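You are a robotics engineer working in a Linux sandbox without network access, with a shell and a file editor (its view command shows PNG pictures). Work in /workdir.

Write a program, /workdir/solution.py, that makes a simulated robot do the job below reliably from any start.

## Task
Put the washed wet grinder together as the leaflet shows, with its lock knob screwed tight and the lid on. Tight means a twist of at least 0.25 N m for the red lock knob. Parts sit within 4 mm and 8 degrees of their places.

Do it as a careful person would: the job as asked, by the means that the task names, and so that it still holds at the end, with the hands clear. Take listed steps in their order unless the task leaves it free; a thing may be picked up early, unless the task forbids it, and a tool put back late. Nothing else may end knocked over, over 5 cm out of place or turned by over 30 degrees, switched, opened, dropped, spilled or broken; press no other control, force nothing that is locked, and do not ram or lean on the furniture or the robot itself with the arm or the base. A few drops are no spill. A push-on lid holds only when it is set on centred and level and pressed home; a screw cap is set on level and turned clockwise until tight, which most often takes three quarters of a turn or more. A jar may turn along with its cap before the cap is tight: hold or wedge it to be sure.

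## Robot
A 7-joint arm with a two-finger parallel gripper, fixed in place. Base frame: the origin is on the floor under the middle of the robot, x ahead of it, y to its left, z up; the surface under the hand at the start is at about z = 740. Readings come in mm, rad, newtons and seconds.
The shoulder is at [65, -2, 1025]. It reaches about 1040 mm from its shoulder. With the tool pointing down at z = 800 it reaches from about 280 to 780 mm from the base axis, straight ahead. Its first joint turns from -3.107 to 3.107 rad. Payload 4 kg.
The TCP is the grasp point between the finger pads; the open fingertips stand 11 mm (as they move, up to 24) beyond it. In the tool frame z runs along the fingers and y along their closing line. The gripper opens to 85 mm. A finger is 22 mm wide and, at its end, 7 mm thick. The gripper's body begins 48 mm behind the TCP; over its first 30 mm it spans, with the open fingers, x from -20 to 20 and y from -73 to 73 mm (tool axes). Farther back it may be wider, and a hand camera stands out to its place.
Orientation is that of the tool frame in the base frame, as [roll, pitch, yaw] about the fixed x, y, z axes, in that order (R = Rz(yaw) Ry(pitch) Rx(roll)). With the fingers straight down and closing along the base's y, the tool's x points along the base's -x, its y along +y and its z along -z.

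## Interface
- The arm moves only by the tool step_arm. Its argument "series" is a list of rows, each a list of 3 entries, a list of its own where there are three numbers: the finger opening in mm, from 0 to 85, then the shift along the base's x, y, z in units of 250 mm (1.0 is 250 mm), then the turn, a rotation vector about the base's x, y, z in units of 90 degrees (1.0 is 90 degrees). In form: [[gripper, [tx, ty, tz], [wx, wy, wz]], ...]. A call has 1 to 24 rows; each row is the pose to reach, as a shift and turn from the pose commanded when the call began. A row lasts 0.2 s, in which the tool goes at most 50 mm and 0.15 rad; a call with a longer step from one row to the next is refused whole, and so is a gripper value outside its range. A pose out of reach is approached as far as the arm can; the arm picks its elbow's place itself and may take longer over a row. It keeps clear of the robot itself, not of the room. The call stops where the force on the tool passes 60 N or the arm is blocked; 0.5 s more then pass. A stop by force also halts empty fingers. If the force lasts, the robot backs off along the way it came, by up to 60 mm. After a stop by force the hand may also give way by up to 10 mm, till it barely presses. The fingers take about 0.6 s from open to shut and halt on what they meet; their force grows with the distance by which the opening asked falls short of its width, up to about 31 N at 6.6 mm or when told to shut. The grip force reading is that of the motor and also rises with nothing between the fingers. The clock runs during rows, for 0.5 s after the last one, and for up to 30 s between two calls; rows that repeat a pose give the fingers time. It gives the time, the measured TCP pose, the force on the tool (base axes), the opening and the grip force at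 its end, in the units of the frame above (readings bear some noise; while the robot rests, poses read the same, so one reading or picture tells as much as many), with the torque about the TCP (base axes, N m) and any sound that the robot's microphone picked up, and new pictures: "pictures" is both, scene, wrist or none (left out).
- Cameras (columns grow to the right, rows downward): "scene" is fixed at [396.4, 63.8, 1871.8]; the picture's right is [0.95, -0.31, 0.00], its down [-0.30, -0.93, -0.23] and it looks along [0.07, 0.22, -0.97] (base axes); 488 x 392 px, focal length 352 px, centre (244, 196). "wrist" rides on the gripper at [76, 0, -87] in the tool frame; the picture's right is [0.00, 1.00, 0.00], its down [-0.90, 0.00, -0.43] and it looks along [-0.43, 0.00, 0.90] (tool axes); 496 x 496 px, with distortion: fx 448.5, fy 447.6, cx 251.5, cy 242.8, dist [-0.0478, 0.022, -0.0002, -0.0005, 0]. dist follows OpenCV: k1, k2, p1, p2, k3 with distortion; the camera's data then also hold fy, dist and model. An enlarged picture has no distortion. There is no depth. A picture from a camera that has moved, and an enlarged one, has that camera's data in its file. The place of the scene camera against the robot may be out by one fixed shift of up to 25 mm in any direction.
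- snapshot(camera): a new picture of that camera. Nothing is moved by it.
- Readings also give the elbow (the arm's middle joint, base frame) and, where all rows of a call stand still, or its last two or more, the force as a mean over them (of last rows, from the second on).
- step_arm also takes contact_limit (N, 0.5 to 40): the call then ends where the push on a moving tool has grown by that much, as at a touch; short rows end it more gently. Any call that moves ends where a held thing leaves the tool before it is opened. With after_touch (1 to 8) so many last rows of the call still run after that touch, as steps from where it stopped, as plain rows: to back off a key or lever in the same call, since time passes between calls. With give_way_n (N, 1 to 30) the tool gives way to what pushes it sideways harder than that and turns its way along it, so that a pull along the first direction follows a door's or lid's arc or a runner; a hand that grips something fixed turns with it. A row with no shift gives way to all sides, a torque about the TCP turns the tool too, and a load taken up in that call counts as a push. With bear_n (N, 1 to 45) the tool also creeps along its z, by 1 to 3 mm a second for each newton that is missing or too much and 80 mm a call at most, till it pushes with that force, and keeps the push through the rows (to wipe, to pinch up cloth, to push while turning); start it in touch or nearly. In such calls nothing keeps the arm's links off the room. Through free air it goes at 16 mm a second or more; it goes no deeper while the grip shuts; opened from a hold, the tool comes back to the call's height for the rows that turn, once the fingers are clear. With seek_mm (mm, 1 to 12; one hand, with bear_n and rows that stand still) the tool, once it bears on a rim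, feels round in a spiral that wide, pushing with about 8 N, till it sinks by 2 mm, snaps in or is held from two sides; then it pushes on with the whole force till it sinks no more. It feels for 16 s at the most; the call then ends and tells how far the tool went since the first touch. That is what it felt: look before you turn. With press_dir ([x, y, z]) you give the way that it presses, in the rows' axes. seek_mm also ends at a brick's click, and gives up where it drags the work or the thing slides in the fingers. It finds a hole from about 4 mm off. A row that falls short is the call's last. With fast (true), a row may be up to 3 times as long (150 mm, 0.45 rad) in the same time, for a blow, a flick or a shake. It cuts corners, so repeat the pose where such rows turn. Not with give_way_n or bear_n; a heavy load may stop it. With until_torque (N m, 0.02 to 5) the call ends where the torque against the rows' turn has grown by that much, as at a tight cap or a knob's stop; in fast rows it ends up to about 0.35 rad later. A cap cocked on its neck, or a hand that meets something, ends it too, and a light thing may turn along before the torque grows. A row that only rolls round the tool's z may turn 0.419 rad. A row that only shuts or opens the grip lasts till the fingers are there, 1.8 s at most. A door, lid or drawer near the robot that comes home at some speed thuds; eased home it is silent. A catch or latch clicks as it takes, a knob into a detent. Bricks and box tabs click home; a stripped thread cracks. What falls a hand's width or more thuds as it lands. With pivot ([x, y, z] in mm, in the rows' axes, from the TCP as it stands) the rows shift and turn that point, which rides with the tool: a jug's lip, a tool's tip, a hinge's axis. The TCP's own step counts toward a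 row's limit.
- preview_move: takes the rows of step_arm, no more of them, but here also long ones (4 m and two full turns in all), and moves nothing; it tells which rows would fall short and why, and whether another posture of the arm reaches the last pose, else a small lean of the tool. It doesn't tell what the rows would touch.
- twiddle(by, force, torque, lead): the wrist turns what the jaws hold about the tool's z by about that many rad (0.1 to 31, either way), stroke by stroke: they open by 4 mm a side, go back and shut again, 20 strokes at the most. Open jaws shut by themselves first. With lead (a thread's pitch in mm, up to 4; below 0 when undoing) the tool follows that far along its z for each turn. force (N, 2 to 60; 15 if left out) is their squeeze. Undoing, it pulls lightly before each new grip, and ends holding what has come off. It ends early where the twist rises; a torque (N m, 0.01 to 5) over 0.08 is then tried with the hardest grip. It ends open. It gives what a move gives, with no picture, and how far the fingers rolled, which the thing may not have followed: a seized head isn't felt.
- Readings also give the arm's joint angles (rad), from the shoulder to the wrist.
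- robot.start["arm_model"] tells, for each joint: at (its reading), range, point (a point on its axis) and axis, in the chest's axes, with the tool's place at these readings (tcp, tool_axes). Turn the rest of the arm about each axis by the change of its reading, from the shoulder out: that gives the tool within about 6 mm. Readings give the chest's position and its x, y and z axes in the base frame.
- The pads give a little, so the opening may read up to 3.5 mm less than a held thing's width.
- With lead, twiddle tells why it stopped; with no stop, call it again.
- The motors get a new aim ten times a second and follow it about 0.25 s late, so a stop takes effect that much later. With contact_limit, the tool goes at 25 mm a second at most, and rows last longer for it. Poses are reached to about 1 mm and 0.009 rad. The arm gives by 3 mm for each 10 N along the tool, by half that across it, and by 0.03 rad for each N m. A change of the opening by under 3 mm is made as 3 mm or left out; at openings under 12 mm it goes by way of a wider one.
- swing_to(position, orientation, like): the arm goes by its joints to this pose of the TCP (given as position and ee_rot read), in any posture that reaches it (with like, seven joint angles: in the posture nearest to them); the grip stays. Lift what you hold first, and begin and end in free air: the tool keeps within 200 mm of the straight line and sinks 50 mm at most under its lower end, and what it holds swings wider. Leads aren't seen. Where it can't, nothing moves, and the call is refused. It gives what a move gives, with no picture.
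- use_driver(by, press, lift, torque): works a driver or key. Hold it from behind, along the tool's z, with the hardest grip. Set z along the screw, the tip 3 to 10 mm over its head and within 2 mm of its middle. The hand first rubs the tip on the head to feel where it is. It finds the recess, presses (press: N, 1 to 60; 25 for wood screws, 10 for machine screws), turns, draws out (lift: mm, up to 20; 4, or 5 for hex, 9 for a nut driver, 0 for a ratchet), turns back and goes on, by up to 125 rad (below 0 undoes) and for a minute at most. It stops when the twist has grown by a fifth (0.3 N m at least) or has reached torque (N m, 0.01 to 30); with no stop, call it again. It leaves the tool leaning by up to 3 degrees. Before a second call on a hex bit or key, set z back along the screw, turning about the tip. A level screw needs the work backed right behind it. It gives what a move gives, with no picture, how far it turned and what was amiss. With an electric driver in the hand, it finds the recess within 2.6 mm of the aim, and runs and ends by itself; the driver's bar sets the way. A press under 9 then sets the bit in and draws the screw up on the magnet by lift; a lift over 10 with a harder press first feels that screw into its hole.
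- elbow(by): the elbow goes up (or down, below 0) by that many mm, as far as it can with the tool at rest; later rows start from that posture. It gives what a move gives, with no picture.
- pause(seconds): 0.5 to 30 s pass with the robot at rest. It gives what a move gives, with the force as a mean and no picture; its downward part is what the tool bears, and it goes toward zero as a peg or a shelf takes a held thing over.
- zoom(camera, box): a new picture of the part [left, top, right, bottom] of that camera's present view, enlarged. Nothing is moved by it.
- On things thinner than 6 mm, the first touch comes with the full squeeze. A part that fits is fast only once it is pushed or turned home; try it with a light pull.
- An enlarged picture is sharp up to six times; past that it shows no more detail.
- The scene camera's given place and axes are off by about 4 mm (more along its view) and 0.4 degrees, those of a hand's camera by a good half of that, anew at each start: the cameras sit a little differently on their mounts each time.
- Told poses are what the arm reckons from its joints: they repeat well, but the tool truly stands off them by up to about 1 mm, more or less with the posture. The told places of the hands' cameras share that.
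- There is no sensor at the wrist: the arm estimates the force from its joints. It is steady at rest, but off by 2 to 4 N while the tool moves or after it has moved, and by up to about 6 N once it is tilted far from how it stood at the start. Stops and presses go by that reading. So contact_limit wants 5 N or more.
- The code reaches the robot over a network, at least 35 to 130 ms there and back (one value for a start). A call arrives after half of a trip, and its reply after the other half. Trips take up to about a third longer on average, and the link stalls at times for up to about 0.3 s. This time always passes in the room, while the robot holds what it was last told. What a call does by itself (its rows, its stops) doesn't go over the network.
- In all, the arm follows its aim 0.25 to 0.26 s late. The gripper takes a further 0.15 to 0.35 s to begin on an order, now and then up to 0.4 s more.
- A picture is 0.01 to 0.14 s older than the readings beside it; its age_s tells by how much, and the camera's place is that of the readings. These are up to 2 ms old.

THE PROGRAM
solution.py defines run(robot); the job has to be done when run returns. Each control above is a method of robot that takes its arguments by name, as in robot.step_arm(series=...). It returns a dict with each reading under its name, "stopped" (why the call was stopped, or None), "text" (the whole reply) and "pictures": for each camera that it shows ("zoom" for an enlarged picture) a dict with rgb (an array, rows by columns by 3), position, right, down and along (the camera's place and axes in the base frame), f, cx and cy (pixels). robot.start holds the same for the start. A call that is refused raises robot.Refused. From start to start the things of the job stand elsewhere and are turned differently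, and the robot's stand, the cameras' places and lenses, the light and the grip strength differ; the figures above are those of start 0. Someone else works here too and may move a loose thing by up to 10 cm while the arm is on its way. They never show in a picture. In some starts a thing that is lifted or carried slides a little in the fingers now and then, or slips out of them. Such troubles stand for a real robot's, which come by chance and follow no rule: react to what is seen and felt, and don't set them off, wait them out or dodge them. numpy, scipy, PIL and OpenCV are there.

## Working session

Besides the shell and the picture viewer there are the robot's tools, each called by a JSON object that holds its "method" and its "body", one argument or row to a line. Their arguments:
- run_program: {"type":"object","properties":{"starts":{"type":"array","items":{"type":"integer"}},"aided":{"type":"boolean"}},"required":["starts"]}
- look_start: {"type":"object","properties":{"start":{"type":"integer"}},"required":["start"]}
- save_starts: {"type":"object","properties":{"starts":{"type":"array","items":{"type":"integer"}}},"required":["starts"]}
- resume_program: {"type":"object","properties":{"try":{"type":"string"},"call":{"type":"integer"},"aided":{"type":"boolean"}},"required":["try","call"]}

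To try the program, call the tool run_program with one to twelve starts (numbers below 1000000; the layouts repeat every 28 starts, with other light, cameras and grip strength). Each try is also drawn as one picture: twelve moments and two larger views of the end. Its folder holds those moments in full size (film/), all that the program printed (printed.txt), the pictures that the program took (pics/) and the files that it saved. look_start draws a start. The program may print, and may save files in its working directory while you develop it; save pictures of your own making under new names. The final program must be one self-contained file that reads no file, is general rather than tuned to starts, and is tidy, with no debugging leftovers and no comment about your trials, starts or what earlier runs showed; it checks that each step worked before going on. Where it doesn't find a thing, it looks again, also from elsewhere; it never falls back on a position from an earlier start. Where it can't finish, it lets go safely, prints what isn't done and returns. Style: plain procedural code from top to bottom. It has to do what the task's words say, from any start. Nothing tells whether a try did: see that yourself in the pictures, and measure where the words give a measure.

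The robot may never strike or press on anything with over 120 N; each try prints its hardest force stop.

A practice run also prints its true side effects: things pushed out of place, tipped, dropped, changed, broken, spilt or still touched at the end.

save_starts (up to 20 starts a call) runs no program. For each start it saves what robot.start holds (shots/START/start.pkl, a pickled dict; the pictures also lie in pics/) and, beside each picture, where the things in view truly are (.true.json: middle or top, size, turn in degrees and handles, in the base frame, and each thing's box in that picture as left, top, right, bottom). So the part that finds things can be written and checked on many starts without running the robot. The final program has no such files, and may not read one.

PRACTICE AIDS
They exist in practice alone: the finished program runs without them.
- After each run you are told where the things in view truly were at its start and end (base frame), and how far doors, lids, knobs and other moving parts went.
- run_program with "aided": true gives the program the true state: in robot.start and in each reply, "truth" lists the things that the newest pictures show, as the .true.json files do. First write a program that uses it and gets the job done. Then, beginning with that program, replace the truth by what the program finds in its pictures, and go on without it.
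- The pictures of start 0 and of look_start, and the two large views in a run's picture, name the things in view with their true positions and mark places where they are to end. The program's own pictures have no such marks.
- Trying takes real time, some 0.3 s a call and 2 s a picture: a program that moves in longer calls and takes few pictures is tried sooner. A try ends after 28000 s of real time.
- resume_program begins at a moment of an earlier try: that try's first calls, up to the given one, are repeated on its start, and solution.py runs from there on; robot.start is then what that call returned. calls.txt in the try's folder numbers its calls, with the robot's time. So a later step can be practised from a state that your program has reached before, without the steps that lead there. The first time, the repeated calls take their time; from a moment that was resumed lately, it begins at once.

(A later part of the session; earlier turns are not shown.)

```bash
cd /workdir && wc -l src/*.py && cat src/h_take.py
```

```text
   99 src/a_base.py
  173 src/b_shapes.py
  191 src/c_fit.py
   42 src/d_parts.py
  165 src/e_find.py
  170 src/f_arm.py
  107 src/g_look.py
  248 src/h_take.py
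  292 src/i_mount.py
  108 src/j_run.py
 1595 total
# ---------------------------------------------------------------- taking parts

def pinch(part, T, yaw, lean):
    """The tool's pose for a grip across the part's upright axis.

    The axis passes `ahead` mm in front of the fingertips' middle; their lowest corner is `clear` mm over the part's origin.
    """
    R = hand((0, 0, 0), yaw, lean)
    rise = part["clear"] + (part["ahead"] + 11) * np.sin(np.radians(lean))
    return shifted(R, T[:3, 3] + rise * EZ - apply(R, (part["ahead"], 0, fingertip(part["width"]))))


def tipping(T):
    """The way that the drum is tipped: to the right and somewhat toward the robot, which spares the shoulder."""
    return azimuth(T[:3, 3]) - 110


def rim_grip(T, tilt=0.0):
    """The tool's pose deep on the left of the drum's rim, with the drum tipped by `tilt` over its foot.

    The wet drum is too heavy to hang by a squeeze alone. Held so, its own weight wedges the wall between one
    fingertip and the other finger's knuckle, and the tilt keeps that wedge from forcing the fingers apart.
    """
    drum = pose(T[:3, 3], tipping(T)) @ pose((107, 0, -min(tilt, 4)), 0, tilt) @ pose((-107, 0, 0), 20)
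    return drum @ pose((-105, 8, 80.5), 0, -1) @ hand((0, 0, 0), 90, 10)


def is_second(world, name):
    """Whether the first of the two stones or wipers is in already."""
    return any(n == name for n, _ in world["mounted"])


def grasp_at(part, T, yaw, least=0):
    """The grip with that yaw which leans least and lets the arm hover over the part."""
    for lean in np.arange(max(least, part["lean"]), 46):
        if part is PARTS["stone"]:
            grasp = pose(T[:3, 3], yaw, 0, lean * np.sign(wrap(azimuth(T[:3, 3]) - yaw))) @ pinch(part, np.eye(4), 0, 0)
        else:
            grasp = pinch(part, T, yaw, lean)
        if max(stretch(grasp), stretch(shifted(grasp, part["hover"] * EZ))) < REACH - 4:
            break
    return grasp


def crowding(world, name, grasp):
    """How many points of the open hand lie within the other loose parts at this pose."""
    width = min(85, PARTS[name]["width"] + PARTS[name]["spare"]) + 2
    points = np.mgrid[-21:22:6, -75:76:3, -70:26:5].reshape(3, -1).T
    points = apply(grasp, points[inside(points, finger_solids(width), 2)])
    return sum(inside(apply(inv(T), points), PARTS[n]["form"]["solids"], 1).sum()
               for n, poses in world["loose"].items() for T in poses[n == name:] if n != "base" and apart(T, grasp) < 200)


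def grasp_for(arm, world, name, T, lean=0):
    """The grip on the part that keeps clear of its neighbours, has not failed before, and is easiest on the arm."""
    part, facing = PARTS[name], azimuth(T[:3, 3])
    if name == "drum":
        return rim_grip(T)
    if name == "wiper" and is_second(world, name):
        # It goes in the other way round, so it is taken with the camera toward the robot.
        return pinch(dict(part, ahead=-part["ahead"]), T, yaw_of(T) + 180, 0)

    def cost(yaw):
        grasp = grasp_at(part, T, yaw, lean)
        failed = sum(abs(wrap(yaw - other, 180)) < 25 for other in arm["blocked"])
        return abs(wrap(yaw - facing)) + 100 * failed + 20 * crowding(world, name, grasp) + 50 * max(0, stretch(grasp) - REACH)

    yaws = facing + np.arange(-90, 91, 15) if part["yaws"] is None else yaw_of(T) + np.array(part["yaws"])
    return grasp_at(part, T, min(yaws, key=cost), lean)


def part_view(arm, part, T):
    return close_view(arm, T[:3, 3] + part["level"] * EZ, (18 if part is PARTS["drum"] else part["radius"]) + 14)


def measure(part, T, views, shift, height, tilt, turn):
    """Fits the part in enlarged views, given how unsure its place, height, tilt and turn are."""
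    turn = turn if part["period"] else 0
    spans = [shift, shift, height if height > 2 else 0, 0, 0, turn]
    found, share = fit(part["form"], T, views, [shift, shift, height, tilt, tilt, turn], spans)
    log("  fit", _n[0] - 1, found[:3, 3], "yaw %.1f tilt %.1f share %.2f moved" % (yaw_of(found), tilt_of(found), share), np.round(step_of(inv(T) @ found), 1))  #D
    return found, share


def come_over(arm, world, name):
    """Brings the open hand over the part, following it if it has been moved. Gives its pose and the grip on it."""
    part, loose = PARTS[name], world["loose"][name]

    def over(T, height):
        grasp = grasp_for(arm, world, name, T)
        return shifted(grasp, np.r_[(T - grasp)[:2, 3] * (name == "drum"), height])

    if not loose:
        loose.append(search(arm, world, name, world["base"]))
    for _ in range(6):
        T = loose[0]
        arm["grip"] = min(85, part["width"] + part["spare"])
        look = over(T, part["look"])
        nearby = apart(tool_pose(arm), look) < 150 and apart(look, world["base"]) > 330
        travel(arm, look, look[2, 3] if nearby else CLEAR_HEIGHT)
        views = from_both_sides(arm, 70, lambda: wrist_view(arm)) if name == "wiper" else [wrist_view(arm)]
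        seen = recognise(world, name, views, T)
        if seen is None or apart(seen, T) > 9: log("MOVED", name, T[:2, 3], None if seen is None else seen[:2, 3]); tell(arm, name)  #D
        loose[0] = search(arm, world, name, T) if seen is None else seen
        if seen is None or apart(seen, T) > 25 or (part["period"] and abs(wrap(yaw_of(seen) - yaw_of(T), part["period"])) > 25):
            continue
        T = pose(np.r_[seen[:2, 3], T[2, 3]], yaw_of(seen))
        if abs(wrap(yaw_of(over(T, 0)) - yaw_of(look))) > 10:
            move(arm, within_reach(over(T, part["look"])))
        if not move(arm, over(T, part["hover"]), 10, contact_limit=10):
            raise Mishap("something is in the way")
        found, share = measure(part, T, [part_view(arm, part, T)], 4, 0.5, 0.3, 4)
        if share > 0.45:
            loose[0] = pose(found[:3, 3], yaw_of(found))
            return loose[0], loose[0] @ inv(T) @ grasp_for(arm, world, name, T)
    raise Mishap("it could not be made out")


def take(arm, world, name, T=None):
    """Picks the part up, from the pose T if that is known, and notes its pose in the tool's frame."""
    part = PARTS[name]
    if T is None:
        T, grasp = come_over(arm, world, name)
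    else:
        T = pose(apply(T, part["level"] * EZ) - part["level"] * EZ, yaw_of(T))
        # The hand leans as it did at the tray, so that it can take the part back there.
        lean = round(180 - tilt_of(grasp_for(arm, world, name, world["loose"][name][0])))
        arm["grip"], grasp = min(85, part["width"] + part["spare"]), grasp_for(arm, world, name, T, lean)
        travel(arm, shifted(grasp, 100 * EZ))
    move(arm, shifted(grasp, max(part["hover"], tool_pose(arm)[2, 3] - grasp[2, 3] - 5) * EZ))
    if slide(arm, grasp[:3, 3] + 6 * EZ - tool_pose(arm)[:3, 3], 5, contact_limit=8):
        slide(arm, grasp[:3, 3] - tool_pose(arm)[:3, 3], 2, contact_limit=8)
    if tool_pose(arm)[2, 3] > grasp[2, 3] + (5 if name == "drum" else 3):
        arm["blocked"].append(yaw_of(grasp))
        raise Mishap("the fingers met something")
    width = grip(arm, 0)
    show(arm, " shut")  #D
    if abs(width - part["width"]) > (4.5 if name == "drum" else 3.5):
        raise Mishap("the fingers did not close on it")
    held = inv(tool_pose(arm)) @ T
    if name == "stone":
        held = pose(held[:3, 3], 0, 0, 180)
    held[1, 3] = 0
    arm["left"], arm["load"] = None, dict(name=name, part=part, held=held, hang=0, origin=world["loose"][name][0])
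    if name == "drum":
        lift_drum(arm, T)
    else:
        slide(arm, 40 * EZ, 8)


def lift_drum(arm, T):
    """Tips the drum over its foot, which bears it meanwhile, and lifts it briskly at that tilt and toward the robot."""
    hanging = pose(T[:3, 3] + MOUTH * EZ, tipping(T)) @ pose(yaw=20) @ DRUM_SWING @ pose(yaw=-20)
    arm["load"].update(part=WALL, held=inv(tool_pose(arm)) @ hanging, hang=28, gap=2.0)
    follow(arm, [rim_grip(T, tilt) for tilt in np.arange(2.5, 36, 2.5)])
    show(arm, " tipped")  #D
    inward = min(0, 600 - np.hypot(*(T[:3, 3] - SHOULDER)[:2])) * toward(azimuth(T[:3, 3]))
    clear, high = [shifted(rim_grip(T, 28), up * EZ + part * inward) for up, part in ((45, 0.15), (140, 1))]
    if not follow(arm, path(tool_pose(arm), clear, 11) + path(clear, high, 12)):
        move(arm, high, 5)
    show(arm, " lifted"); tell(arm, "drum")  #D
    if arm["reading"]["wrist_force"][2] > -9:
        raise Mishap("its weight is not felt")


def check_drum(arm):
    """Corrects the drum's pose in the tool's frame: its sag by how far it has wedged the fingers apart, the rest by sight."""
    load = arm["load"]
    load["held"] = pose(roll=0.62 * (opening(arm) - load["gap"])) @ load["held"]
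    load["gap"], T, views = opening(arm), load_pose(arm) @ pose(yaw=20), [wrist_view(arm)]
    found, _ = fit(WALL["foot"], T, views, [3, 6, 2, 2, 1, 0], [4, 10, 0, 0, 0, 0])
    found, share = fit(WALL["form"], found, views, [2, 3, 3, 3, 2, 0], [0, 0, 0, 4, 3, 0])
    log("  wall", _n[0] - 1, "share %.2f moved" % share, np.round(step_of(inv(T) @ found), 1))  #D
    if share > 0.4:
        load["held"] = inv(tool_pose(arm)) @ found @ pose(yaw=-20)


def check_load(arm):
    """Looks at the held part and corrects its pose in the tool's frame, as it may have slid or swung between the pads."""
    load, part, tool = arm["load"], arm["load"]["part"], tool_pose(arm)
    form, views = placed_shape(load["held"], part["form"]), [part_view(arm, part, load_pose(arm))]
    found, share = fit(form, tool, views, [1.5, 1, 1, 0.4, 0.4, 1.5], [2.5, 1.5, 0, 0, 0, 0])
    moved, moved_share = best_of(fit(form, tool @ pose((-0.7 * deeper, 0, deeper)), views, [6, 1, 6, 0.4, 0.4, 1.5], [12, 0, 3, 0, 0, 0])
                                 for deeper in (0, -4, 4, -8, 8))
    for swing in (0, -10, 10, -20, 20) * part["swings"]:
        swung, swung_share = fit(form, tool @ pose(pitch=swing), views, [6, 1, 6, 0.7, 6, 1.5], [9, 0, 9, 0, 5, 0])
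        moved, moved_share = best_of([(moved, moved_share), (swung, swung_share - 0.004 * abs(step_of(inv(tool) @ swung)[4]))])
    log("  held", _n[0] - 1, "%.2f %.2f" % (share, moved_share), np.round(step_of(inv(tool) @ moved), 1))  #D
    if moved_share > share + part["sure"]:
        found, share = moved, moved_share
        if np.abs(step_of(inv(tool) @ moved)).max() > 4: log("SLID")  #D
    if share < 0.45:
        raise Mishap("it is not seen in the fingers")
    load["held"] = inv(tool) @ found @ load["held"]
    tell(arm, load["name"], load_pose(arm))  #D


def holding_at(arm, at, yaw):
    """The tool's pose that holds the part at that place with that yaw: upright, or at the tilt that it has to hang at."""
    return pose(at, yaw, arm["load"]["hang"]) @ inv(arm["load"]["held"])


def yaw_for(arm, hand_yaw):
    """The held part's yaw when the hand has that yaw."""
    return hand_yaw - yaw_of(inv(arm["load"]["held"]))


def carry(arm, at, yaw):
    """Takes the held part to that place, passing over the grinder's shaft."""
    name = arm["load"]["name"]
    goal = holding_at(arm, at, yaw)
    hangs = goal[2, 3] - at[2] + RESTING[name] - TRAY + 1.8 * arm["load"]["hang"]
    travel(arm, goal, TABLE + TIP + 30 + hangs, 26 if name in ("drum", "stone", "lid") else 36)


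def lower(arm, z, stride):
    """Lowers the held part to the height z. Tells whether it got there without a touch."""
    way = z - load_height(arm)
    return way > -0.5 or slide(arm, way * EZ, stride, contact_limit=13 if arm["load"]["name"] == "drum" else 6)


def release(arm, rise):
    """Opens the fingers a little and draws the hand straight up."""
    show(arm, " low %.1f" % load_height(arm))  #D
    arm["left"] = load_pose(arm)
    let_go(arm, 40 if arm["load"]["name"] == "drum" else arm["load"]["part"]["width"] + 11)
    slide(arm, rise * EZ)


def set_down(arm, world):
    """Puts the held part back where it was taken from."""
    name, T = arm["load"]["name"], arm["load"]["origin"]
    if name == "drum":
        arm["load"]["hang"] = 28
        carry(arm, T[:3, 3] + 110 * EZ, tipping(T))
        move(arm, rim_grip(T, 25), 5, contact_limit=25)
        follow(arm, [rim_grip(T, tilt) for tilt in np.arange(22.5, -1, -2.5)], contact_limit=30)
    else:
        def cost(yaw):
            goal = holding_at(arm, T[:3, 3] + 30 * EZ, yaw)
            return abs(wrist_turn(goal)) + 50 * max(0, stretch(goal) - REACH)

        carry(arm, T[:3, 3] + 30 * EZ, min(yaw_of(T) + np.arange(0, 360, PARTS[name]["period"] or 10), key=cost))
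        if lower(arm, T[2, 3] + 6, 5):
            lower(arm, T[2, 3] - 5, 1)
    release(arm, PARTS[name]["hover"] + 10)
```

```bash
cd /workdir && cat src/i_mount.py src/j_run.py
```

```text
# ---------------------------------------------------------------- mounting parts

def on_shaft(world, height):
    return apply(world["base"], height * EZ)


def across(world):
    """The yaw that points across the base, away from the robot."""
    base = world["base"]
    return min(yaw_of(base) + np.array([90, -90]), key=lambda y: abs(wrap(y - azimuth(base[:3, 3]))))


def sight_shaft(arm, world, yaw, ahead, aside):
    """Finds the shaft's tip with the hand in the attitude that it will work in, from `ahead` mm short of it and both sides.

    The bare base is the best background; once the drum is on, the pictures only fine-tune what is known.
    """
    tip = on_shaft(world, TIP)
    facing = toward(lean_and_yaw(holding_at(arm, tip, yaw))[1])
    carry(arm, tip - ahead * facing + 15 * EZ, yaw)
    views = from_both_sides(arm, aside, lambda: close_view(arm, tip - 10 * EZ, 20))
    for span in (1.5,) if world["mounted"] else (4, 10):
        found, share = fit(shaft_shape(), world["base"], views, [span, span, 0.7, 0, 0, 0], [span, span, 0, 0, 0, 0], 0.8)
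        log("  shaft", _n[0] - 2, apply(found, TIP * EZ), "share %.2f" % share)  #D
        if share > 0.55:
            world["base"] = found
            return
    if not world["mounted"]:
        raise Mishap("the shaft was not seen")


def line_up(arm, at, yaw):
    """Brings the held part upright to a place close by."""
    goal = holding_at(arm, at, yaw)
    if np.linalg.norm(step_of(inv(goal) @ tool_pose(arm))[3:]) > 1.0:
        move(arm, goal, 15)
    slide(arm, at - load_pose(arm)[:3, 3], 15)


def pass_edge(arm, aim, edge, depth):
    """Lowers the held part by `depth` past an edge at that height.

    Where it is caught, the places round the aim are tried, most of all along the pads, as it can slide only that way.
    """
    lower(arm, edge + 4, 5)
    off = aim - load_pose(arm)[:3, 3]
    to_hand = pose(yaw=-lean_and_yaw(tool_pose(arm))[1])
    places = sorted(np.mgrid[-8:9, -8:9, :1].reshape(3, -1).T, key=lambda p: np.linalg.norm(apply(to_hand, p - off) * [0.4, 1, 0]))
    at = np.zeros(3)
    for place in places[:19]:
        slide(arm, place - at, contact_limit=12)
        at = place
        lower(arm, edge - depth, 1)
        if load_height(arm) < edge - depth + max(1.5, depth / 4):
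            return
        log("  CAUGHT %.0f" % edge, place[:2], off[:2], "z %.1f" % load_height(arm), arm["reading"]["wrist_force"])  #D
        slide(arm, max(2, edge + 2 - load_height(arm)) * EZ)
    raise Mishap("it would not go in")


def touch_down(arm, seat):
    """Lowers the held part till it rests, at about the seat's height."""
    if lower(arm, seat + 7, 5):
        lower(arm, seat - 7, 1)


def feel(arm, touching, force):
    """Lowers the fingertips till they press with that force. Gives how far over the pose `touching` that is."""
    if slide(arm, touching[:3, 3] + 12 * EZ - tool_pose(arm)[:3, 3], 5, contact_limit=7):
        slide(arm, -20 * EZ, 1, contact_limit=force)
    log("  FEEL %.1f" % (tool_pose(arm)[2, 3] - touching[2, 3]), arm["reading"]["wrist_force"])  #D
    return tool_pose(arm)[2, 3] - touching[2, 3]


def key_drum(arm, world):
    """Feels how high the drum's floor lies, and turns the drum by its hub till it has sunk over the coupling."""
    seat, arm["grip"] = seat_of(world, "drum"), HUB["width"]
    on_floor = pinch(HUB, seat, across(world) - 30, 19)
    travel(arm, shifted(on_floor, 75 * EZ))
    for _ in range(12):
        high = feel(arm, on_floor, 7)
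        if high < -3.5:
            raise Mishap("its floor was not felt")
        if high < 2.5:
            slide(arm, (CLEAR_HEIGHT - tool_pose(arm)[2, 3]) * EZ)
            return
        slide(arm, 4 * EZ)
        grip(arm, 0)
        slide(arm, 8 * EZ, 2)
        move(arm, pose(seat[:3, 3], 7) @ pose(-seat[:3, 3]) @ tool_pose(arm))
        grip(arm, HUB["width"])
    raise Unfinished("the drum would not sink onto the coupling")


def enter_bore(arm, world, yaw):
    """Lowers the tilted drum over the shaft's tip and rights it on the way, as the shaft begins to steady it."""
    for aside in [0 * EX] + [radius * toward(angle) for radius in (3, 6) for angle in range(0, 360, 90)]:
        way = []
        for depth in range(-12, 57, 4):
            arm["load"]["hang"] = tilt = np.interp(depth, [4, 30, 56], [15, 8, 1])
            lead = np.clip(depth, 10, 32) / 2 * np.tan(np.radians(tilt)) * toward(yaw)
            way.append(holding_at(arm, on_shaft(world, TIP - depth) + aside * (depth < 24) - lead, yaw))
        move(arm, way[0], 10)
        if follow(arm, way, contact_limit=13) or load_height(arm) < on_shaft(world, TIP - 20)[2]:
            arm["load"]["hang"] = 0
            return line_up(arm, on_shaft(world, TIP - 57), yaw)
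        log("  CAUGHT tip", aside[:2], "z %.1f" % load_height(arm), arm["reading"]["wrist_force"]); tell(arm, "drum")  #D
    raise Mishap("it would not go over the shaft")


def set_drum(arm, world):
    origin = arm["load"]["origin"]
    yaw = tipping(world["base"])
    yaw += wrap(yaw_of(world["base"]) - yaw_of(origin) + tipping(origin) - yaw, 60)
    if arm["load"]["hang"] < 15:
        slide(arm, (on_shaft(world, TIP + 30)[2] - load_height(arm)) * EZ, 8)
    arm["load"]["hang"] = 28
    carry(arm, on_shaft(world, TIP + 60), yaw)
    arm["load"]["hang"] = 14
    move(arm, holding_at(arm, on_shaft(world, TIP + 35), yaw), 6)
    check_drum(arm)
    show(arm, " over %s %.1f" % (apply(load_pose(arm), 49.5 * EZ), tilt_of(load_pose(arm)))); tell(arm, "drum")  #D
    enter_bore(arm, world, yaw)
    show(arm, " in %s %.1f" % (apply(load_pose(arm), 49.5 * EZ), tilt_of(load_pose(arm)))); tell(arm, "drum")  #D
    pass_edge(arm, on_shaft(world, 0), on_shaft(world, 142)[2], 12)
    touch_down(arm, on_shaft(world, SEATS["drum"] + MOUTH)[2])
    tell(arm, "drum")  #D
    release(arm, 90)


def thread(arm, world, name):
    """Threads the held part onto the shaft, lowers it as far as it goes and lets go of it."""
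    part = PARTS[name]
    yaw = yaw_for(arm, across(world) - (90 if name == "sleeve" else 0))
    if name in ("coupling", "cradle"):
        yaw += wrap(yaw_of(world["base"]) - yaw, part["period"])
    sight_shaft(arm, world, yaw, *((22, 55) if name == "cradle" else (part["radius"] + 16, 28)))
    check_load(arm)
    line_up(arm, on_shaft(world, TIP + 8), yaw)
    for edge in dict(coupling=[TIP, 142], washer=[TIP, 142], cradle=[TIP, 176]).get(name, [TIP]):
        pass_edge(arm, on_shaft(world, 0), on_shaft(world, edge)[2], 12 if edge == TIP and name != "knob" else 4)
    if name == "coupling":
        lower(arm, on_shaft(world, TIP - 127)[2], 4)
    else:
        touch_down(arm, on_shaft(world, SEATS[name])[2])
    release(arm, max(30, on_shaft(world, TIP + 45)[2] - tool_pose(arm)[2, 3]))


def screw_knob(arm, world):
    """Screws the knob down from the shaft's tip, half a turn at a time, till it has stood the full torque twice running."""
    yaw = azimuth(world["base"][:3, 3]) + 75
    yaw += wrap(across(world) - yaw, 60)
    turned, firm, arm["grip"] = 0.0, 0, 66
    tell(arm, "knob")  #D
    for _ in range(24):
        height = SEATS["knob"] - min(THREAD, turned * PITCH / (2 * np.pi))
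        grasp = pinch(PARTS["knob"], pose(on_shaft(world, height)), yaw, 0)
        move(arm, shifted(grasp, max(0, tool_pose(arm)[2, 3] - grasp[2, 3]) * EZ))
        slide(arm, grasp[:3, 3] - tool_pose(arm)[:3, 3], 4, contact_limit=8)
        reading = arm["reading"] = arm["robot"].twiddle(by=np.pi, force=15, torque=KNOB_TORQUE, lead=PITCH)
        show(arm, " twiddle")  #D
        turned += abs(reading.get("fingers rolled", 0))
        firm = firm + 1 if "torque asked" in str(reading["stopped"]) else 0
        if firm == 2:
            slide(arm, 45 * EZ)
            if turned < 20:
                raise Unfinished("the knob jammed before it was down")
            return
    raise Unfinished("the knob did not get tight")


def sight_cradle(arm, world, point, radius, turn):
    T = world["cradle"]
    view = close_view(arm, apply(T, point), radius)
    view["hiders"] += [placed(S, solid) for name, S in world["mounted"] if name in ("stone", "wiper")
                       for solid in PARTS[name]["form"]["solids"]]
    found, share = measure(PARTS["cradle"], T, [view], 1.5, 0.5, 0.5, turn)
    if share > 0.4:
        world["cradle"] = found


def place_in_cradle(world, name):
    """Where the next stone or wiper belongs, in the cradle's frame."""
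    second = is_second(world, name)
    if name == "stone":
        return pose(yaw=180 * second) @ pose((53.5, 0, 10))
    far = 90 * np.sign(wrap(across(world) - yaw_of(world["cradle"])))
    return pose(yaw=far + 180 * second) @ pose((58.4, 0, 13.5))


def set_stone(arm, world):
    seat = world["cradle"] @ place_in_cradle(world, "stone")
    at, yaw = seat[:3, 3], yaw_of(seat)
    carry(arm, at + 115 * EZ, yaw)
    check_load(arm)
    line_up(arm, at + 100 * EZ, yaw)
    pass_edge(arm, at, at[2] + 48, 12)
    pass_edge(arm, at, at[2] + 19, 7)
    lower(arm, at[2] + 9, 1)
    release(arm, 115)


def set_wiper(arm, world):
    socket = place_in_cradle(world, "wiper")
    seat = world["cradle"] @ socket
    carry(arm, apply(seat, (-5, 12, 108)), yaw_of(seat))
    check_load(arm)
    if not move(arm, holding_at(arm, apply(seat, (-5, 12, 50)), yaw_of(seat)), 10, contact_limit=8):
        raise Mishap("something is in the way")
    sight_cradle(arm, world, socket[:3, 3], 45, 3)
    seat = world["cradle"] @ socket
    line_up(arm, seat[:3, 3] + 46 * EZ, yaw_of(seat))
    pass_edge(arm, seat[:3, 3], seat[2, 3] + 24, 18)
    touch_down(arm, seat[2, 3])
    release(arm, 100)


def set_lid(arm, world):
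    """Tucks one side of the lid's lip into the drum, which then guides it, levels the lid and presses it home."""
    seat, facing = on_shaft(world, SEATS["lid"]), azimuth(world["base"][:3, 3])
    yaw = yaw_for(arm, facing)
    carry(arm, seat + 55 * EZ, yaw)
    check_load(arm)
    way = [pose(seat + up * EZ + aside * toward(facing + 90), facing, 0, tilt) @ holding_at(arm, (0, 0, 0), yaw - facing)
           for up, aside, tilt in ((30, 4, 4), (9.5, 4, 4), (8.5, 0, 4), (4.5, 0, 2), (2, 0, 0))]
    move(arm, way[0], 10)
    follow(arm, [T for a, b in zip(way, way[1:]) for T in path(a, b, 2, 1)], contact_limit=12)
    show(arm, " tucked %.1f" % load_height(arm)); tell(arm, "lid")  #D
    line_up(arm, np.r_[seat[:2], load_height(arm)], yaw)
    touch_down(arm, seat[2])
    slide(arm, -4 * EZ, 1, contact_limit=10)
    release(arm, 50)


def seat_of(world, name):
    if name in SEATS:
        return world["base"] @ pose(SEATS[name] * EZ)
    return world["cradle"] @ place_in_cradle(world, name)


def sight_seat(arm, world, name):
    """Looks at the part's seat from both sides of the hand's place. Gives the part's pose there, or None."""
    part, seat = PARTS[name], seat_of(world, name)
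    arm["grip"] = 85
    views = from_both_sides(arm, 45, lambda: part_view(arm, part, seat))
    if name == "knob":
        seat = pose(seat[:3, 3], yaw_of(arm["left"]))
    T, share = measure(part, seat, views, 2, 2, 3, 6)
    other, other_share = measure(part, seat, views, 5, 14, 5, 6)
    if other_share > share + 0.12 and other[2, 3] > seat[2, 3] - 4:
        T, share = other, other_share
    log("CHECK", name, "share %.2f" % share, np.round(step_of(inv(seat) @ T), 1), "colour %.2f" % colour_share(part, T, views))  #D
    return T if share > part["plain"] and colour_share(part, T, views) > 0.25 else None


def sits_right(world, name, T):
    """Whether T is the part's place, judged where the part is seen. The drum may yet have to sink over the coupling."""
    if T is None:
        return False
    seen = PARTS[name]["level"] * EZ
    off = apply(T, seen) - apply(seat_of(world, name), seen)
    log("  off", off, "%.1f" % tilt_of(T))  #D
    return np.hypot(*off[:2]) < (3.2 if name == "lid" else 4.5) and abs(off[2]) < (10 if name == "drum" else 4.5) and tilt_of(T) < 8


def pressed_home(arm, world, name):
    """Presses on the top of a wiper or the lid with shut fingers, and tells whether it is felt to lie on its seat."""
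    seat, (top, slack) = seat_of(world, name), TOPS[name]
    facing = azimuth(seat[:3, 3])
    yaw = facing + wrap(yaw_of(seat) - facing, 180) * (name == "wiper")
    touching, arm["grip"] = hand(seat[:3, 3] + (top + fingertip(0)) * EZ, yaw), 0
    travel(arm, shifted(touching, 60 * EZ))
    high = feel(arm, touching, 10)
    slide(arm, max(40, CLEAR_HEIGHT - tool_pose(arm)[2, 3]) * EZ)
    return -4 < high < slack


def seated(arm, world, name, T):
    return sits_right(world, name, T) and (name not in TOPS or pressed_home(arm, world, name))


def inspect(arm, world, name, from_here):
    """The part's pose at its seat, or None. Where it doesn't seem to sit right, a look from elsewhere decides."""
    T = sight_seat(arm, world, name) if from_here else None
    if not sits_right(world, name, T):
        middle = seat_of(world, name)[:3, 3] + PARTS[name]["level"] * EZ
        travel(arm, aimed_at(middle, across(world), 20, max(240, CLEAR_HEIGHT + 70 - middle[2])))
        again = sight_seat(arm, world, name)
        T = T if again is None else again
    return T


# ---------------------------------------------------------------- the job

def put_in(arm, world, name, stuck):
    """Takes the part, from the pose `stuck` if it has stayed short of its seat, and puts it in its place."""
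    if stuck is not None:
        take(arm, world, name, stuck)
        if name in ("knob", "lid"):
            # They may lie askew in the fingers now; the tray levels them.
            set_down(arm, world)
    if not arm["load"]:
        take(arm, world, name)
    if name == "drum":
        set_drum(arm, world)
    elif name == "stone":
        set_stone(arm, world)
    elif name == "wiper":
        set_wiper(arm, world)
    elif name == "lid":
        set_lid(arm, world)
    else:
        thread(arm, world, name)


def follow_base(arm, world):
    """Looks whether the grinder has been moved."""
    T = look_round(arm, world, "base", world["base"])
    log("BASE", None if T is None else step_of(inv(world["base"]) @ T))  #D
    if T is not None and apart(T, world["base"]) > 7:
        moved = T @ inv(world["base"])
        world["base"], world["cradle"] = T, moved @ world["cradle"]
        world["mounted"] = [(name, moved @ seat) for name, seat in world["mounted"]]


def recover(arm, world, name):
    """Frees the hand after a mishap and finds out where the part is. Gives its pose if that is at its seat."""
    if arm["load"]:
        set_down(arm, world)
        follow_base(arm, world)
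        arm["left"] = None
    let_go(arm, opening(arm) + 11)
    slide(arm, 60 * EZ)
    if arm["left"] is None:
        return None
    T = inspect(arm, world, name, False) if apart(arm["left"], seat_of(world, name)) < 30 else None
    if T is None:
        world["loose"][name][0], arm["left"] = search(arm, world, name, arm["left"]), None
    return T


def do_step(arm, world, name):
    """Puts one part in its place and checks it, trying again where an attempt goes wrong."""
    log("==", name, arm["reading"]["t"]); save_state(arm, world)  #D
    arm["left"], arm["blocked"], T = None, [], None
    for attempt in range(1, 7):
        try:
            if attempt > 1 and not (arm["load"] and attempt % 2 == 0):
                T = recover(arm, world, name)
            if not seated(arm, world, name, T):
                put_in(arm, world, name, T)
                T = inspect(arm, world, name, True)
                if not seated(arm, world, name, T):
                    raise Mishap("it is not in its place")
            if name == "drum":
                key_drum(arm, world)
            elif name == "knob":
                screw_knob(arm, world)
            break
        except Mishap as trouble:
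            print("The %s, attempt %d: %s." % (name, attempt, trouble))
            show(arm, "MISHAP %s" % trouble); tell(arm, name)  #D
            T = None
    else:
        raise Unfinished("the %s could not be put in" % name)
    world["mounted"].append((name, seat_of(world, name)))
    world["loose"][name].pop(0)
    if name == "cradle":
        world["cradle"] = T
    elif name == "stone":
        sight_cradle(arm, world, (0, 0, 17), 100, 6)
    tell(arm, name)  #D


def withdraw(arm, world):
    """Leaves the hand empty and clear of everything."""
    try:
        if arm["load"]:
            set_down(arm, world)
    except Mishap:
        if arm["load"]:
            lower(arm, TABLE, 3)
    let_go(arm, opening(arm) + 11)
    slide(arm, max(30, CLEAR_HEIGHT + 60 - tool_pose(arm)[2, 3]) * EZ)


def run(robot):
    arm = start_arm(robot)
    world = dict(loose={name: [] for name in PARTS}, mounted=[])
    try:
        grip(arm, 85)
        calibrate_camera(arm)
        survey(arm, world)
        for name in ORDER:
            do_step(arm, world, name)
        print("The grinder is put together, with its knob tight and its lid on.")
    except (Unfinished, Mishap, robot.Refused) as reason:
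        print("Stopped: %s. Not done: %s." % (reason, ", ".join(ORDER[len(world["mounted"]):])))
        log("UNFINISHED", reason)  #D
    withdraw(arm, world)
```

```bash
cd /workdir && cat src/a_base.py src/d_parts.py src/f_arm.py
```

```text
"""Assemble the wet grinder in the order of its leaflet.

Lengths are in mm and angles in degrees. Poses are 4 x 4 matrices in the robot's base frame.
A part's own frame has its origin in the middle of its underside, with z up.
"""
import cv2
import numpy as np
from scipy.spatial.transform import Rotation

EX, EY, EZ = np.eye(3)
SHOULDER = np.array([62.0, 0.0, 1025.0])
REACH = 724.0  # of the wrist, from the shoulder
TABLE = 740.0
TRAY = TABLE + 4
TIP = 239.0  # of the grinder's shaft, over the table
PITCH = 1.25  # of its thread
THREAD = 6.7  # how far the knob goes down on it
MOUTH = 13.0  # of the drum's bore, over the drum's foot
CLEAR_HEIGHT = TABLE + TIP + 60
KNOB_TORQUE = 0.45  # N m, well over the 0.25 asked for, as the arm only estimates it


class Unfinished(Exception):
    """The job can't be taken further."""


class Mishap(Exception):
    """This attempt at a step went wrong."""


# ---------------------------------------------------------------- poses

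def pose(at=(0, 0, 0), yaw=0.0, pitch=0.0, roll=0.0):
    T = np.eye(4)
    T[:3, :3] = Rotation.from_euler("xyz", [roll, pitch, yaw], degrees=True).as_matrix()
    T[:3, 3] = at
    return T


def nudge(step):
    """The pose of a small step: three shifts and a rotation vector."""
    T = np.eye(4)
    T[:3, :3] = Rotation.from_rotvec(step[3:], degrees=True).as_matrix()
    T[:3, 3] = step[:3]
    return T


def step_of(T):
    return np.r_[T[:3, 3], Rotation.from_matrix(T[:3, :3]).as_rotvec(degrees=True)]


def inv(T):
    return np.linalg.inv(T)


def apply(T, points):
    return np.asarray(points, float) @ T[:3, :3].T + T[:3, 3]


def shifted(T, by):
    return pose(by) @ T


def apart(A, B):
    return np.linalg.norm(A[:2, 3] - B[:2, 3])


def wrap(angle, period=360.0):
    return (angle + period / 2) % period - period / 2


def heading(v):
    return np.degrees(np.arctan2(v[1], v[0]))


def toward(yaw):
    return np.array([np.cos(np.radians(yaw)), np.sin(np.radians(yaw)), 0.0])


def azimuth(point):
    return heading(point - SHOULDER)


def yaw_of(T):
    return heading(T[:3, 0])


def tilt_of(T):
    return np.degrees(np.arccos(np.clip(T[2, 2], -1, 1)))


def hand(at, yaw, lean=0.0):
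    """Fingers down, with the camera on the side of yaw; lean points the fingers to that side."""
    return pose(at, yaw, -lean, 180.0)


CAMERA_IN_TOOL = pose((75.1, -0.4, -87.6), 90.0, 0.0, -25.52)


# ---------------------------------------------------------------- the parts

def kind(form, colour, radius, level, period=0, count=1, **habits):
    """level: the height of what is seen of it; period: the turn after which it looks the same (0 if round)."""
    usual = dict(middle=0,  # how far along its x the middle of its colour lies
                 plain=0.45,  # the share of its edges that shows at its seat
                 sure=0.03,  # how much better a fit has to be to show that it has slid in the fingers
                 swings=True,  # whether a picture can tell how it has swung between the pads
                 yaws=None, lean=0, clear=2.0, ahead=0.0,  # how it is gripped
                 spare=16,  # how much wider than it the fingers open
                 look=110, hover=32)  # the heights over the grip from which it is looked at
    return usual | habits | dict(form=form, colour=colour, radius=radius, level=level, period=period, count=count)


PARTS = {
    "base": kind(base_shape(), "red", 250, 80, 360, middle=48),
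    "coupling": kind(coupling_shape(), "grey", 29, 10, 60, width=50, lean=21, yaws=np.arange(6) * 60 + 90),
    "drum": kind(drum_shape(), "speckled", 103, 25, width=6, spare=38, hover=88, look=200),
    "washer": kind(ring_shape(18, 8.7, 10), "green", 18, 7, width=35.5, lean=20, clear=1.5),
    "cradle": kind(cradle_shape(), "grey", 100, 14, 180, width=54, lean=20, clear=3.0, ahead=18.0, hover=50, yaws=[90, 270]),
    "stone": kind(stone_shape(), "speckled", 48, 0, 180, 2, plain=0.28, width=80, clear=-4.5, hover=60, yaws=[0, 180]),
    "wiper": kind(wiper_shape(), "orange", 45, 10, 360, 2, middle=17, plain=0.25, sure=0.11, width=8, clear=9.0, ahead=-8.0, spare=22, look=150, yaws=[0]),
    "sleeve": kind(ring_shape(15, 4.7, 20), "grey", 15, 12, width=29.5, clear=5.0),
    "spring": kind(spring_shape(), "grey", 9, 12, plain=0.52, sure=0.08, swings=False, width=19, lean=10, clear=4.0),
    "collar": kind(ring_shape(16, 4.7, 9), "brass", 16, 6, width=31.5, lean=8, clear=1.5, ahead=-2.0),
    "knob": kind(knob_shape(), "red", 23, 19, 60, width=43.5, clear=9.0, yaws=np.arange(6) * 60),
    "lid": kind(lid_shape(), "red", 18, 73, sure=0.1, swings=False, width=35, clear=62.0, ahead=-5.0),
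}
HUB = dict(width=50, clear=27.0, ahead=2.5)  # the drum, as it is turned on the shaft
WALL = dict(width=6, foot=wall_shape((107, 0.5)), form=wall_shape((107, 0.5), (103, 123)))  # the drum, as it is carried
DRUM_SWING = pose((1.5, -7.5, 0), roll=-2.7)  # how it settles in the fingers as they take its weight
RESTING = dict.fromkeys(PARTS, TRAY) | dict(base=TABLE, stone=TRAY + 40, wiper=TRAY + 38)
SEATS = dict(coupling=85, drum=87, washer=133, cradle=143, sleeve=177, spring=197, collar=219, knob=234.7, lid=206)
TOPS = dict(wiper=(25.5, 2.5), lid=(78, 1.4))  # the heights of their tops under a press, and how much higher they may be felt
ORDER = ["coupling", "drum", "washer", "cradle", "stone", "stone", "wiper", "wiper", "sleeve", "spring", "collar", "knob", "lid"]

# Hues, as the logarithms of red and of blue over green. "sheen" is orange that mirrors a lamp or a tray.
HUES = dict(grey=(-0.08, -0.07), blue=(-0.50, 0.32), green=(-0.78, -0.48), brass=(0.07, -0.68),
            orange=(0.41, -0.63), sheen=(0.27, -0.25), red=(0.65, 0.02))
TRAY_HUE = np.array([-0.44, 0.30])


# ---------------------------------------------------------------- the arm and its cameras

def tool_pose(arm):
    reading = arm["reading"]
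    return pose(reading["position"], *np.degrees(reading["ee_rot"][::-1]))


def opening(arm):
    return arm["reading"]["grip_width"]


def load_pose(arm):
    return tool_pose(arm) @ arm["load"]["held"]


def load_height(arm):
    return load_pose(arm)[2, 3]


def send(arm, steps, **options):
    """One call of step_arm through steps from the present pose. Tells whether it ran to its end."""
    rows = [[float(arm["grip"]), (s[:3] / 250).tolist(), (s[3:] / 90).tolist()] for s in steps]
    arm["reading"] = arm["robot"].step_arm(series=rows, **options)
    if arm["reading"]["stopped"] and "changed by" not in arm["reading"]["stopped"]: show(arm, "STOP")  #D
    if arm["load"] and ("left the tool" in str(arm["reading"]["stopped"]) or opening(arm) < arm["load"]["part"]["width"] - 4.5):
        arm["left"], arm["load"] = load_pose(arm), None
        raise Mishap("it slipped out of the fingers")
    return not arm["reading"]["stopped"]


def grip(arm, width):
    arm["grip"] = width
    send(arm, np.zeros((3, 6)))
    return opening(arm)


def let_go(arm, width):
    arm["load"] = None
    grip(arm, min(85, width))


def slide(arm, by, stride=20.0, **options):
    """A straight move that leaves the tool's attitude alone. The arm takes whole millimetres."""
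    by = np.round(by)
    n = int(np.ceil(np.linalg.norm(by) / stride))
    way = np.round(np.linspace(np.zeros(6), np.r_[by, 0, 0, 0], n + 1))
    return all(send(arm, way[k + 1:k + 25] - way[k], **options) for k in range(0, n, 24))


def follow(arm, poses, **options):
    """Goes through the poses. Tells whether it got to the last one."""
    while poses:
        now = tool_pose(arm)
        poses = path(now, poses[0], 46, 8) + poses[1:]
        rows, poses = poses[:24], poses[24:]
        if not send(arm, [np.r_[T[:3, 3] - now[:3, 3], step_of(T @ inv(now))[3:]] for T in rows], **options):
            return False
        miss = step_of(inv(tool_pose(arm)) @ rows[-1])
        if np.linalg.norm(miss[:3]) > 6: log("MISS", miss, len(poses))  #D
        if np.linalg.norm(miss[:3]) > 25 or np.linalg.norm(miss[3:]) > 6:
            return False
    return True


def wrist_of(T):
    return T[:3, 3] - 310 * T[:3, 2]


def stretch(T):
    """How far the wrist is from the shoulder at this pose."""
    return np.linalg.norm(wrist_of(T) - SHOULDER)


def within_reach(T):
    """The pose, drawn in toward the robot as far as the arm's length calls for."""
    out = wrist_of(T) - SHOULDER
    room = np.sqrt(max(REACH ** 2 - out[2] ** 2, 200.0 ** 2))
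    return shifted(T, -max(0, np.hypot(*out[:2]) - room) * toward(heading(out)))


def lean_and_yaw(T):
    """Splits the tool's attitude into a lean from the vertical (a rotation vector) and a yaw."""
    axis = np.cross(-EZ, T[:3, 2])
    sine = np.linalg.norm(axis)
    lean = axis / max(sine, 1e-9) * np.degrees(np.arctan2(sine, -T[2, 2]))
    return lean, heading(Rotation.from_rotvec(-lean, degrees=True).apply(T[:3, 0]))


def wrist_turn(T):
    """About what the last joint reads at this pose."""
    return wrap(lean_and_yaw(T)[1] - azimuth(wrist_of(T)))


def path(start, goal, stride, turn=6.0):
    """Poses from start to goal, round the robot, turning the way that the wrist allows."""
    def polar(T):
        lean, yaw = lean_and_yaw(T)
        out = T[:3, 3] - SHOULDER
        return np.r_[heading(out), np.hypot(*out[:2]), out[2], yaw, apply(pose(yaw=-yaw), lean)]

    a, b = polar(start), polar(goal)
    spin = wrap(b[3] - a[3])
    if abs(spin) > 25:
        spin += 360 * round((b[0] - a[0] + wrist_turn(goal) - wrist_turn(start) - spin) / 360)
    b[3] = a[3] + spin
    d = b - a
    length = np.linalg.norm([np.radians(d[0]) * max(a[1], b[1]), d[1], d[2]])
    n = int(max(1, np.ceil(length / stride), np.ceil((abs(spin) + np.linalg.norm(d[4:])) / turn)))
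    return [pose(SHOULDER + p[1] * toward(p[0]) + p[2] * EZ, p[3]) @ nudge(np.r_[0, 0, 0, p[4:]]) @ hand((0, 0, 0), 0)
            for p in np.linspace(a, b, n + 1)[1:]]


def move(arm, goal, stride=30.0, **options):
    return follow(arm, path(tool_pose(arm), goal, stride), **options)


def travel(arm, goal, height=CLEAR_HEIGHT, stride=36.0):
    """Up to the height, across, and down to the goal. If the arm falls short, it tries again with its elbow raised."""
    for _ in range(2):
        start = tool_pose(arm)
        corners = [start] + [within_reach(shifted(T, max(0, height - T[2, 3]) * EZ)) for T in (start, goal)] + [goal]
        if follow(arm, [within_reach(T) for a, b in zip(corners, corners[1:]) for T in path(a, b, stride)]):
            return
        if "force" in str(arm["reading"]["stopped"]):
            break
        arm["reading"] = arm["robot"].elbow(by=200)
        show(arm, "ELBOW")  #D
    raise Mishap("the arm was held up on its way")


def wrist_view(arm, box=None):
    if box is None:
        picture = arm["robot"].snapshot(camera="wrist")["pictures"]["wrist"]
    else:
        picture = arm["robot"].zoom(camera="wrist", box=[int(v) for v in box])["pictures"]["zoom"]
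    return keep(None, dict(make_view(picture, arm["correction"], opening(arm)), cast=arm["cast"]))  #D
    return dict(make_view(picture, arm["correction"], opening(arm)), cast=arm["cast"])


def close_view(arm, point, radius):
    """An enlarged picture of the ball of that radius round the point."""
    view = dict(arm["lens"], camera=tool_pose(arm) @ CAMERA_IN_TOOL @ arm["correction"])
    size = view["rgb"].shape[0]
    half = np.clip(radius * view["focal"][0] / max(apply(inv(view["camera"]), point)[2], 50), 42, size / 2)
    middle = np.clip(project(view, point), half, size - half)
    return wrist_view(arm, np.r_[middle - half, middle + half])


def from_both_sides(arm, aside, look):
    """What look() gives with the hand that far to the left and to the right of its place."""
    left, views = toward(lean_and_yaw(tool_pose(arm))[1] + 90), []
    for shift in (aside, -2 * aside):
        slide(arm, shift * left, 40)
        views.append(look())
    return views


def aimed_at(point, yaw, lean, distance):
    """The tool's pose at which the wrist camera looks at the point from that distance."""
    T = hand((0, 0, 0), yaw, lean)
    return shifted(T, point - apply(T @ CAMERA_IN_TOOL, distance * EZ))


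def overview(arm, point, distance):
    """A picture of the table round the point, taken with the wrist at an easy distance from the shoulder."""
    poses = [aimed_at(np.r_[point[:2], TABLE], azimuth(point), lean, distance) for lean in range(5, 36, 5)]
    travel(arm, min(poses, key=lambda T: abs(np.hypot(*(wrist_of(T) - SHOULDER)[:2]) - 370)), stride=45)
    return wrist_view(arm)
```

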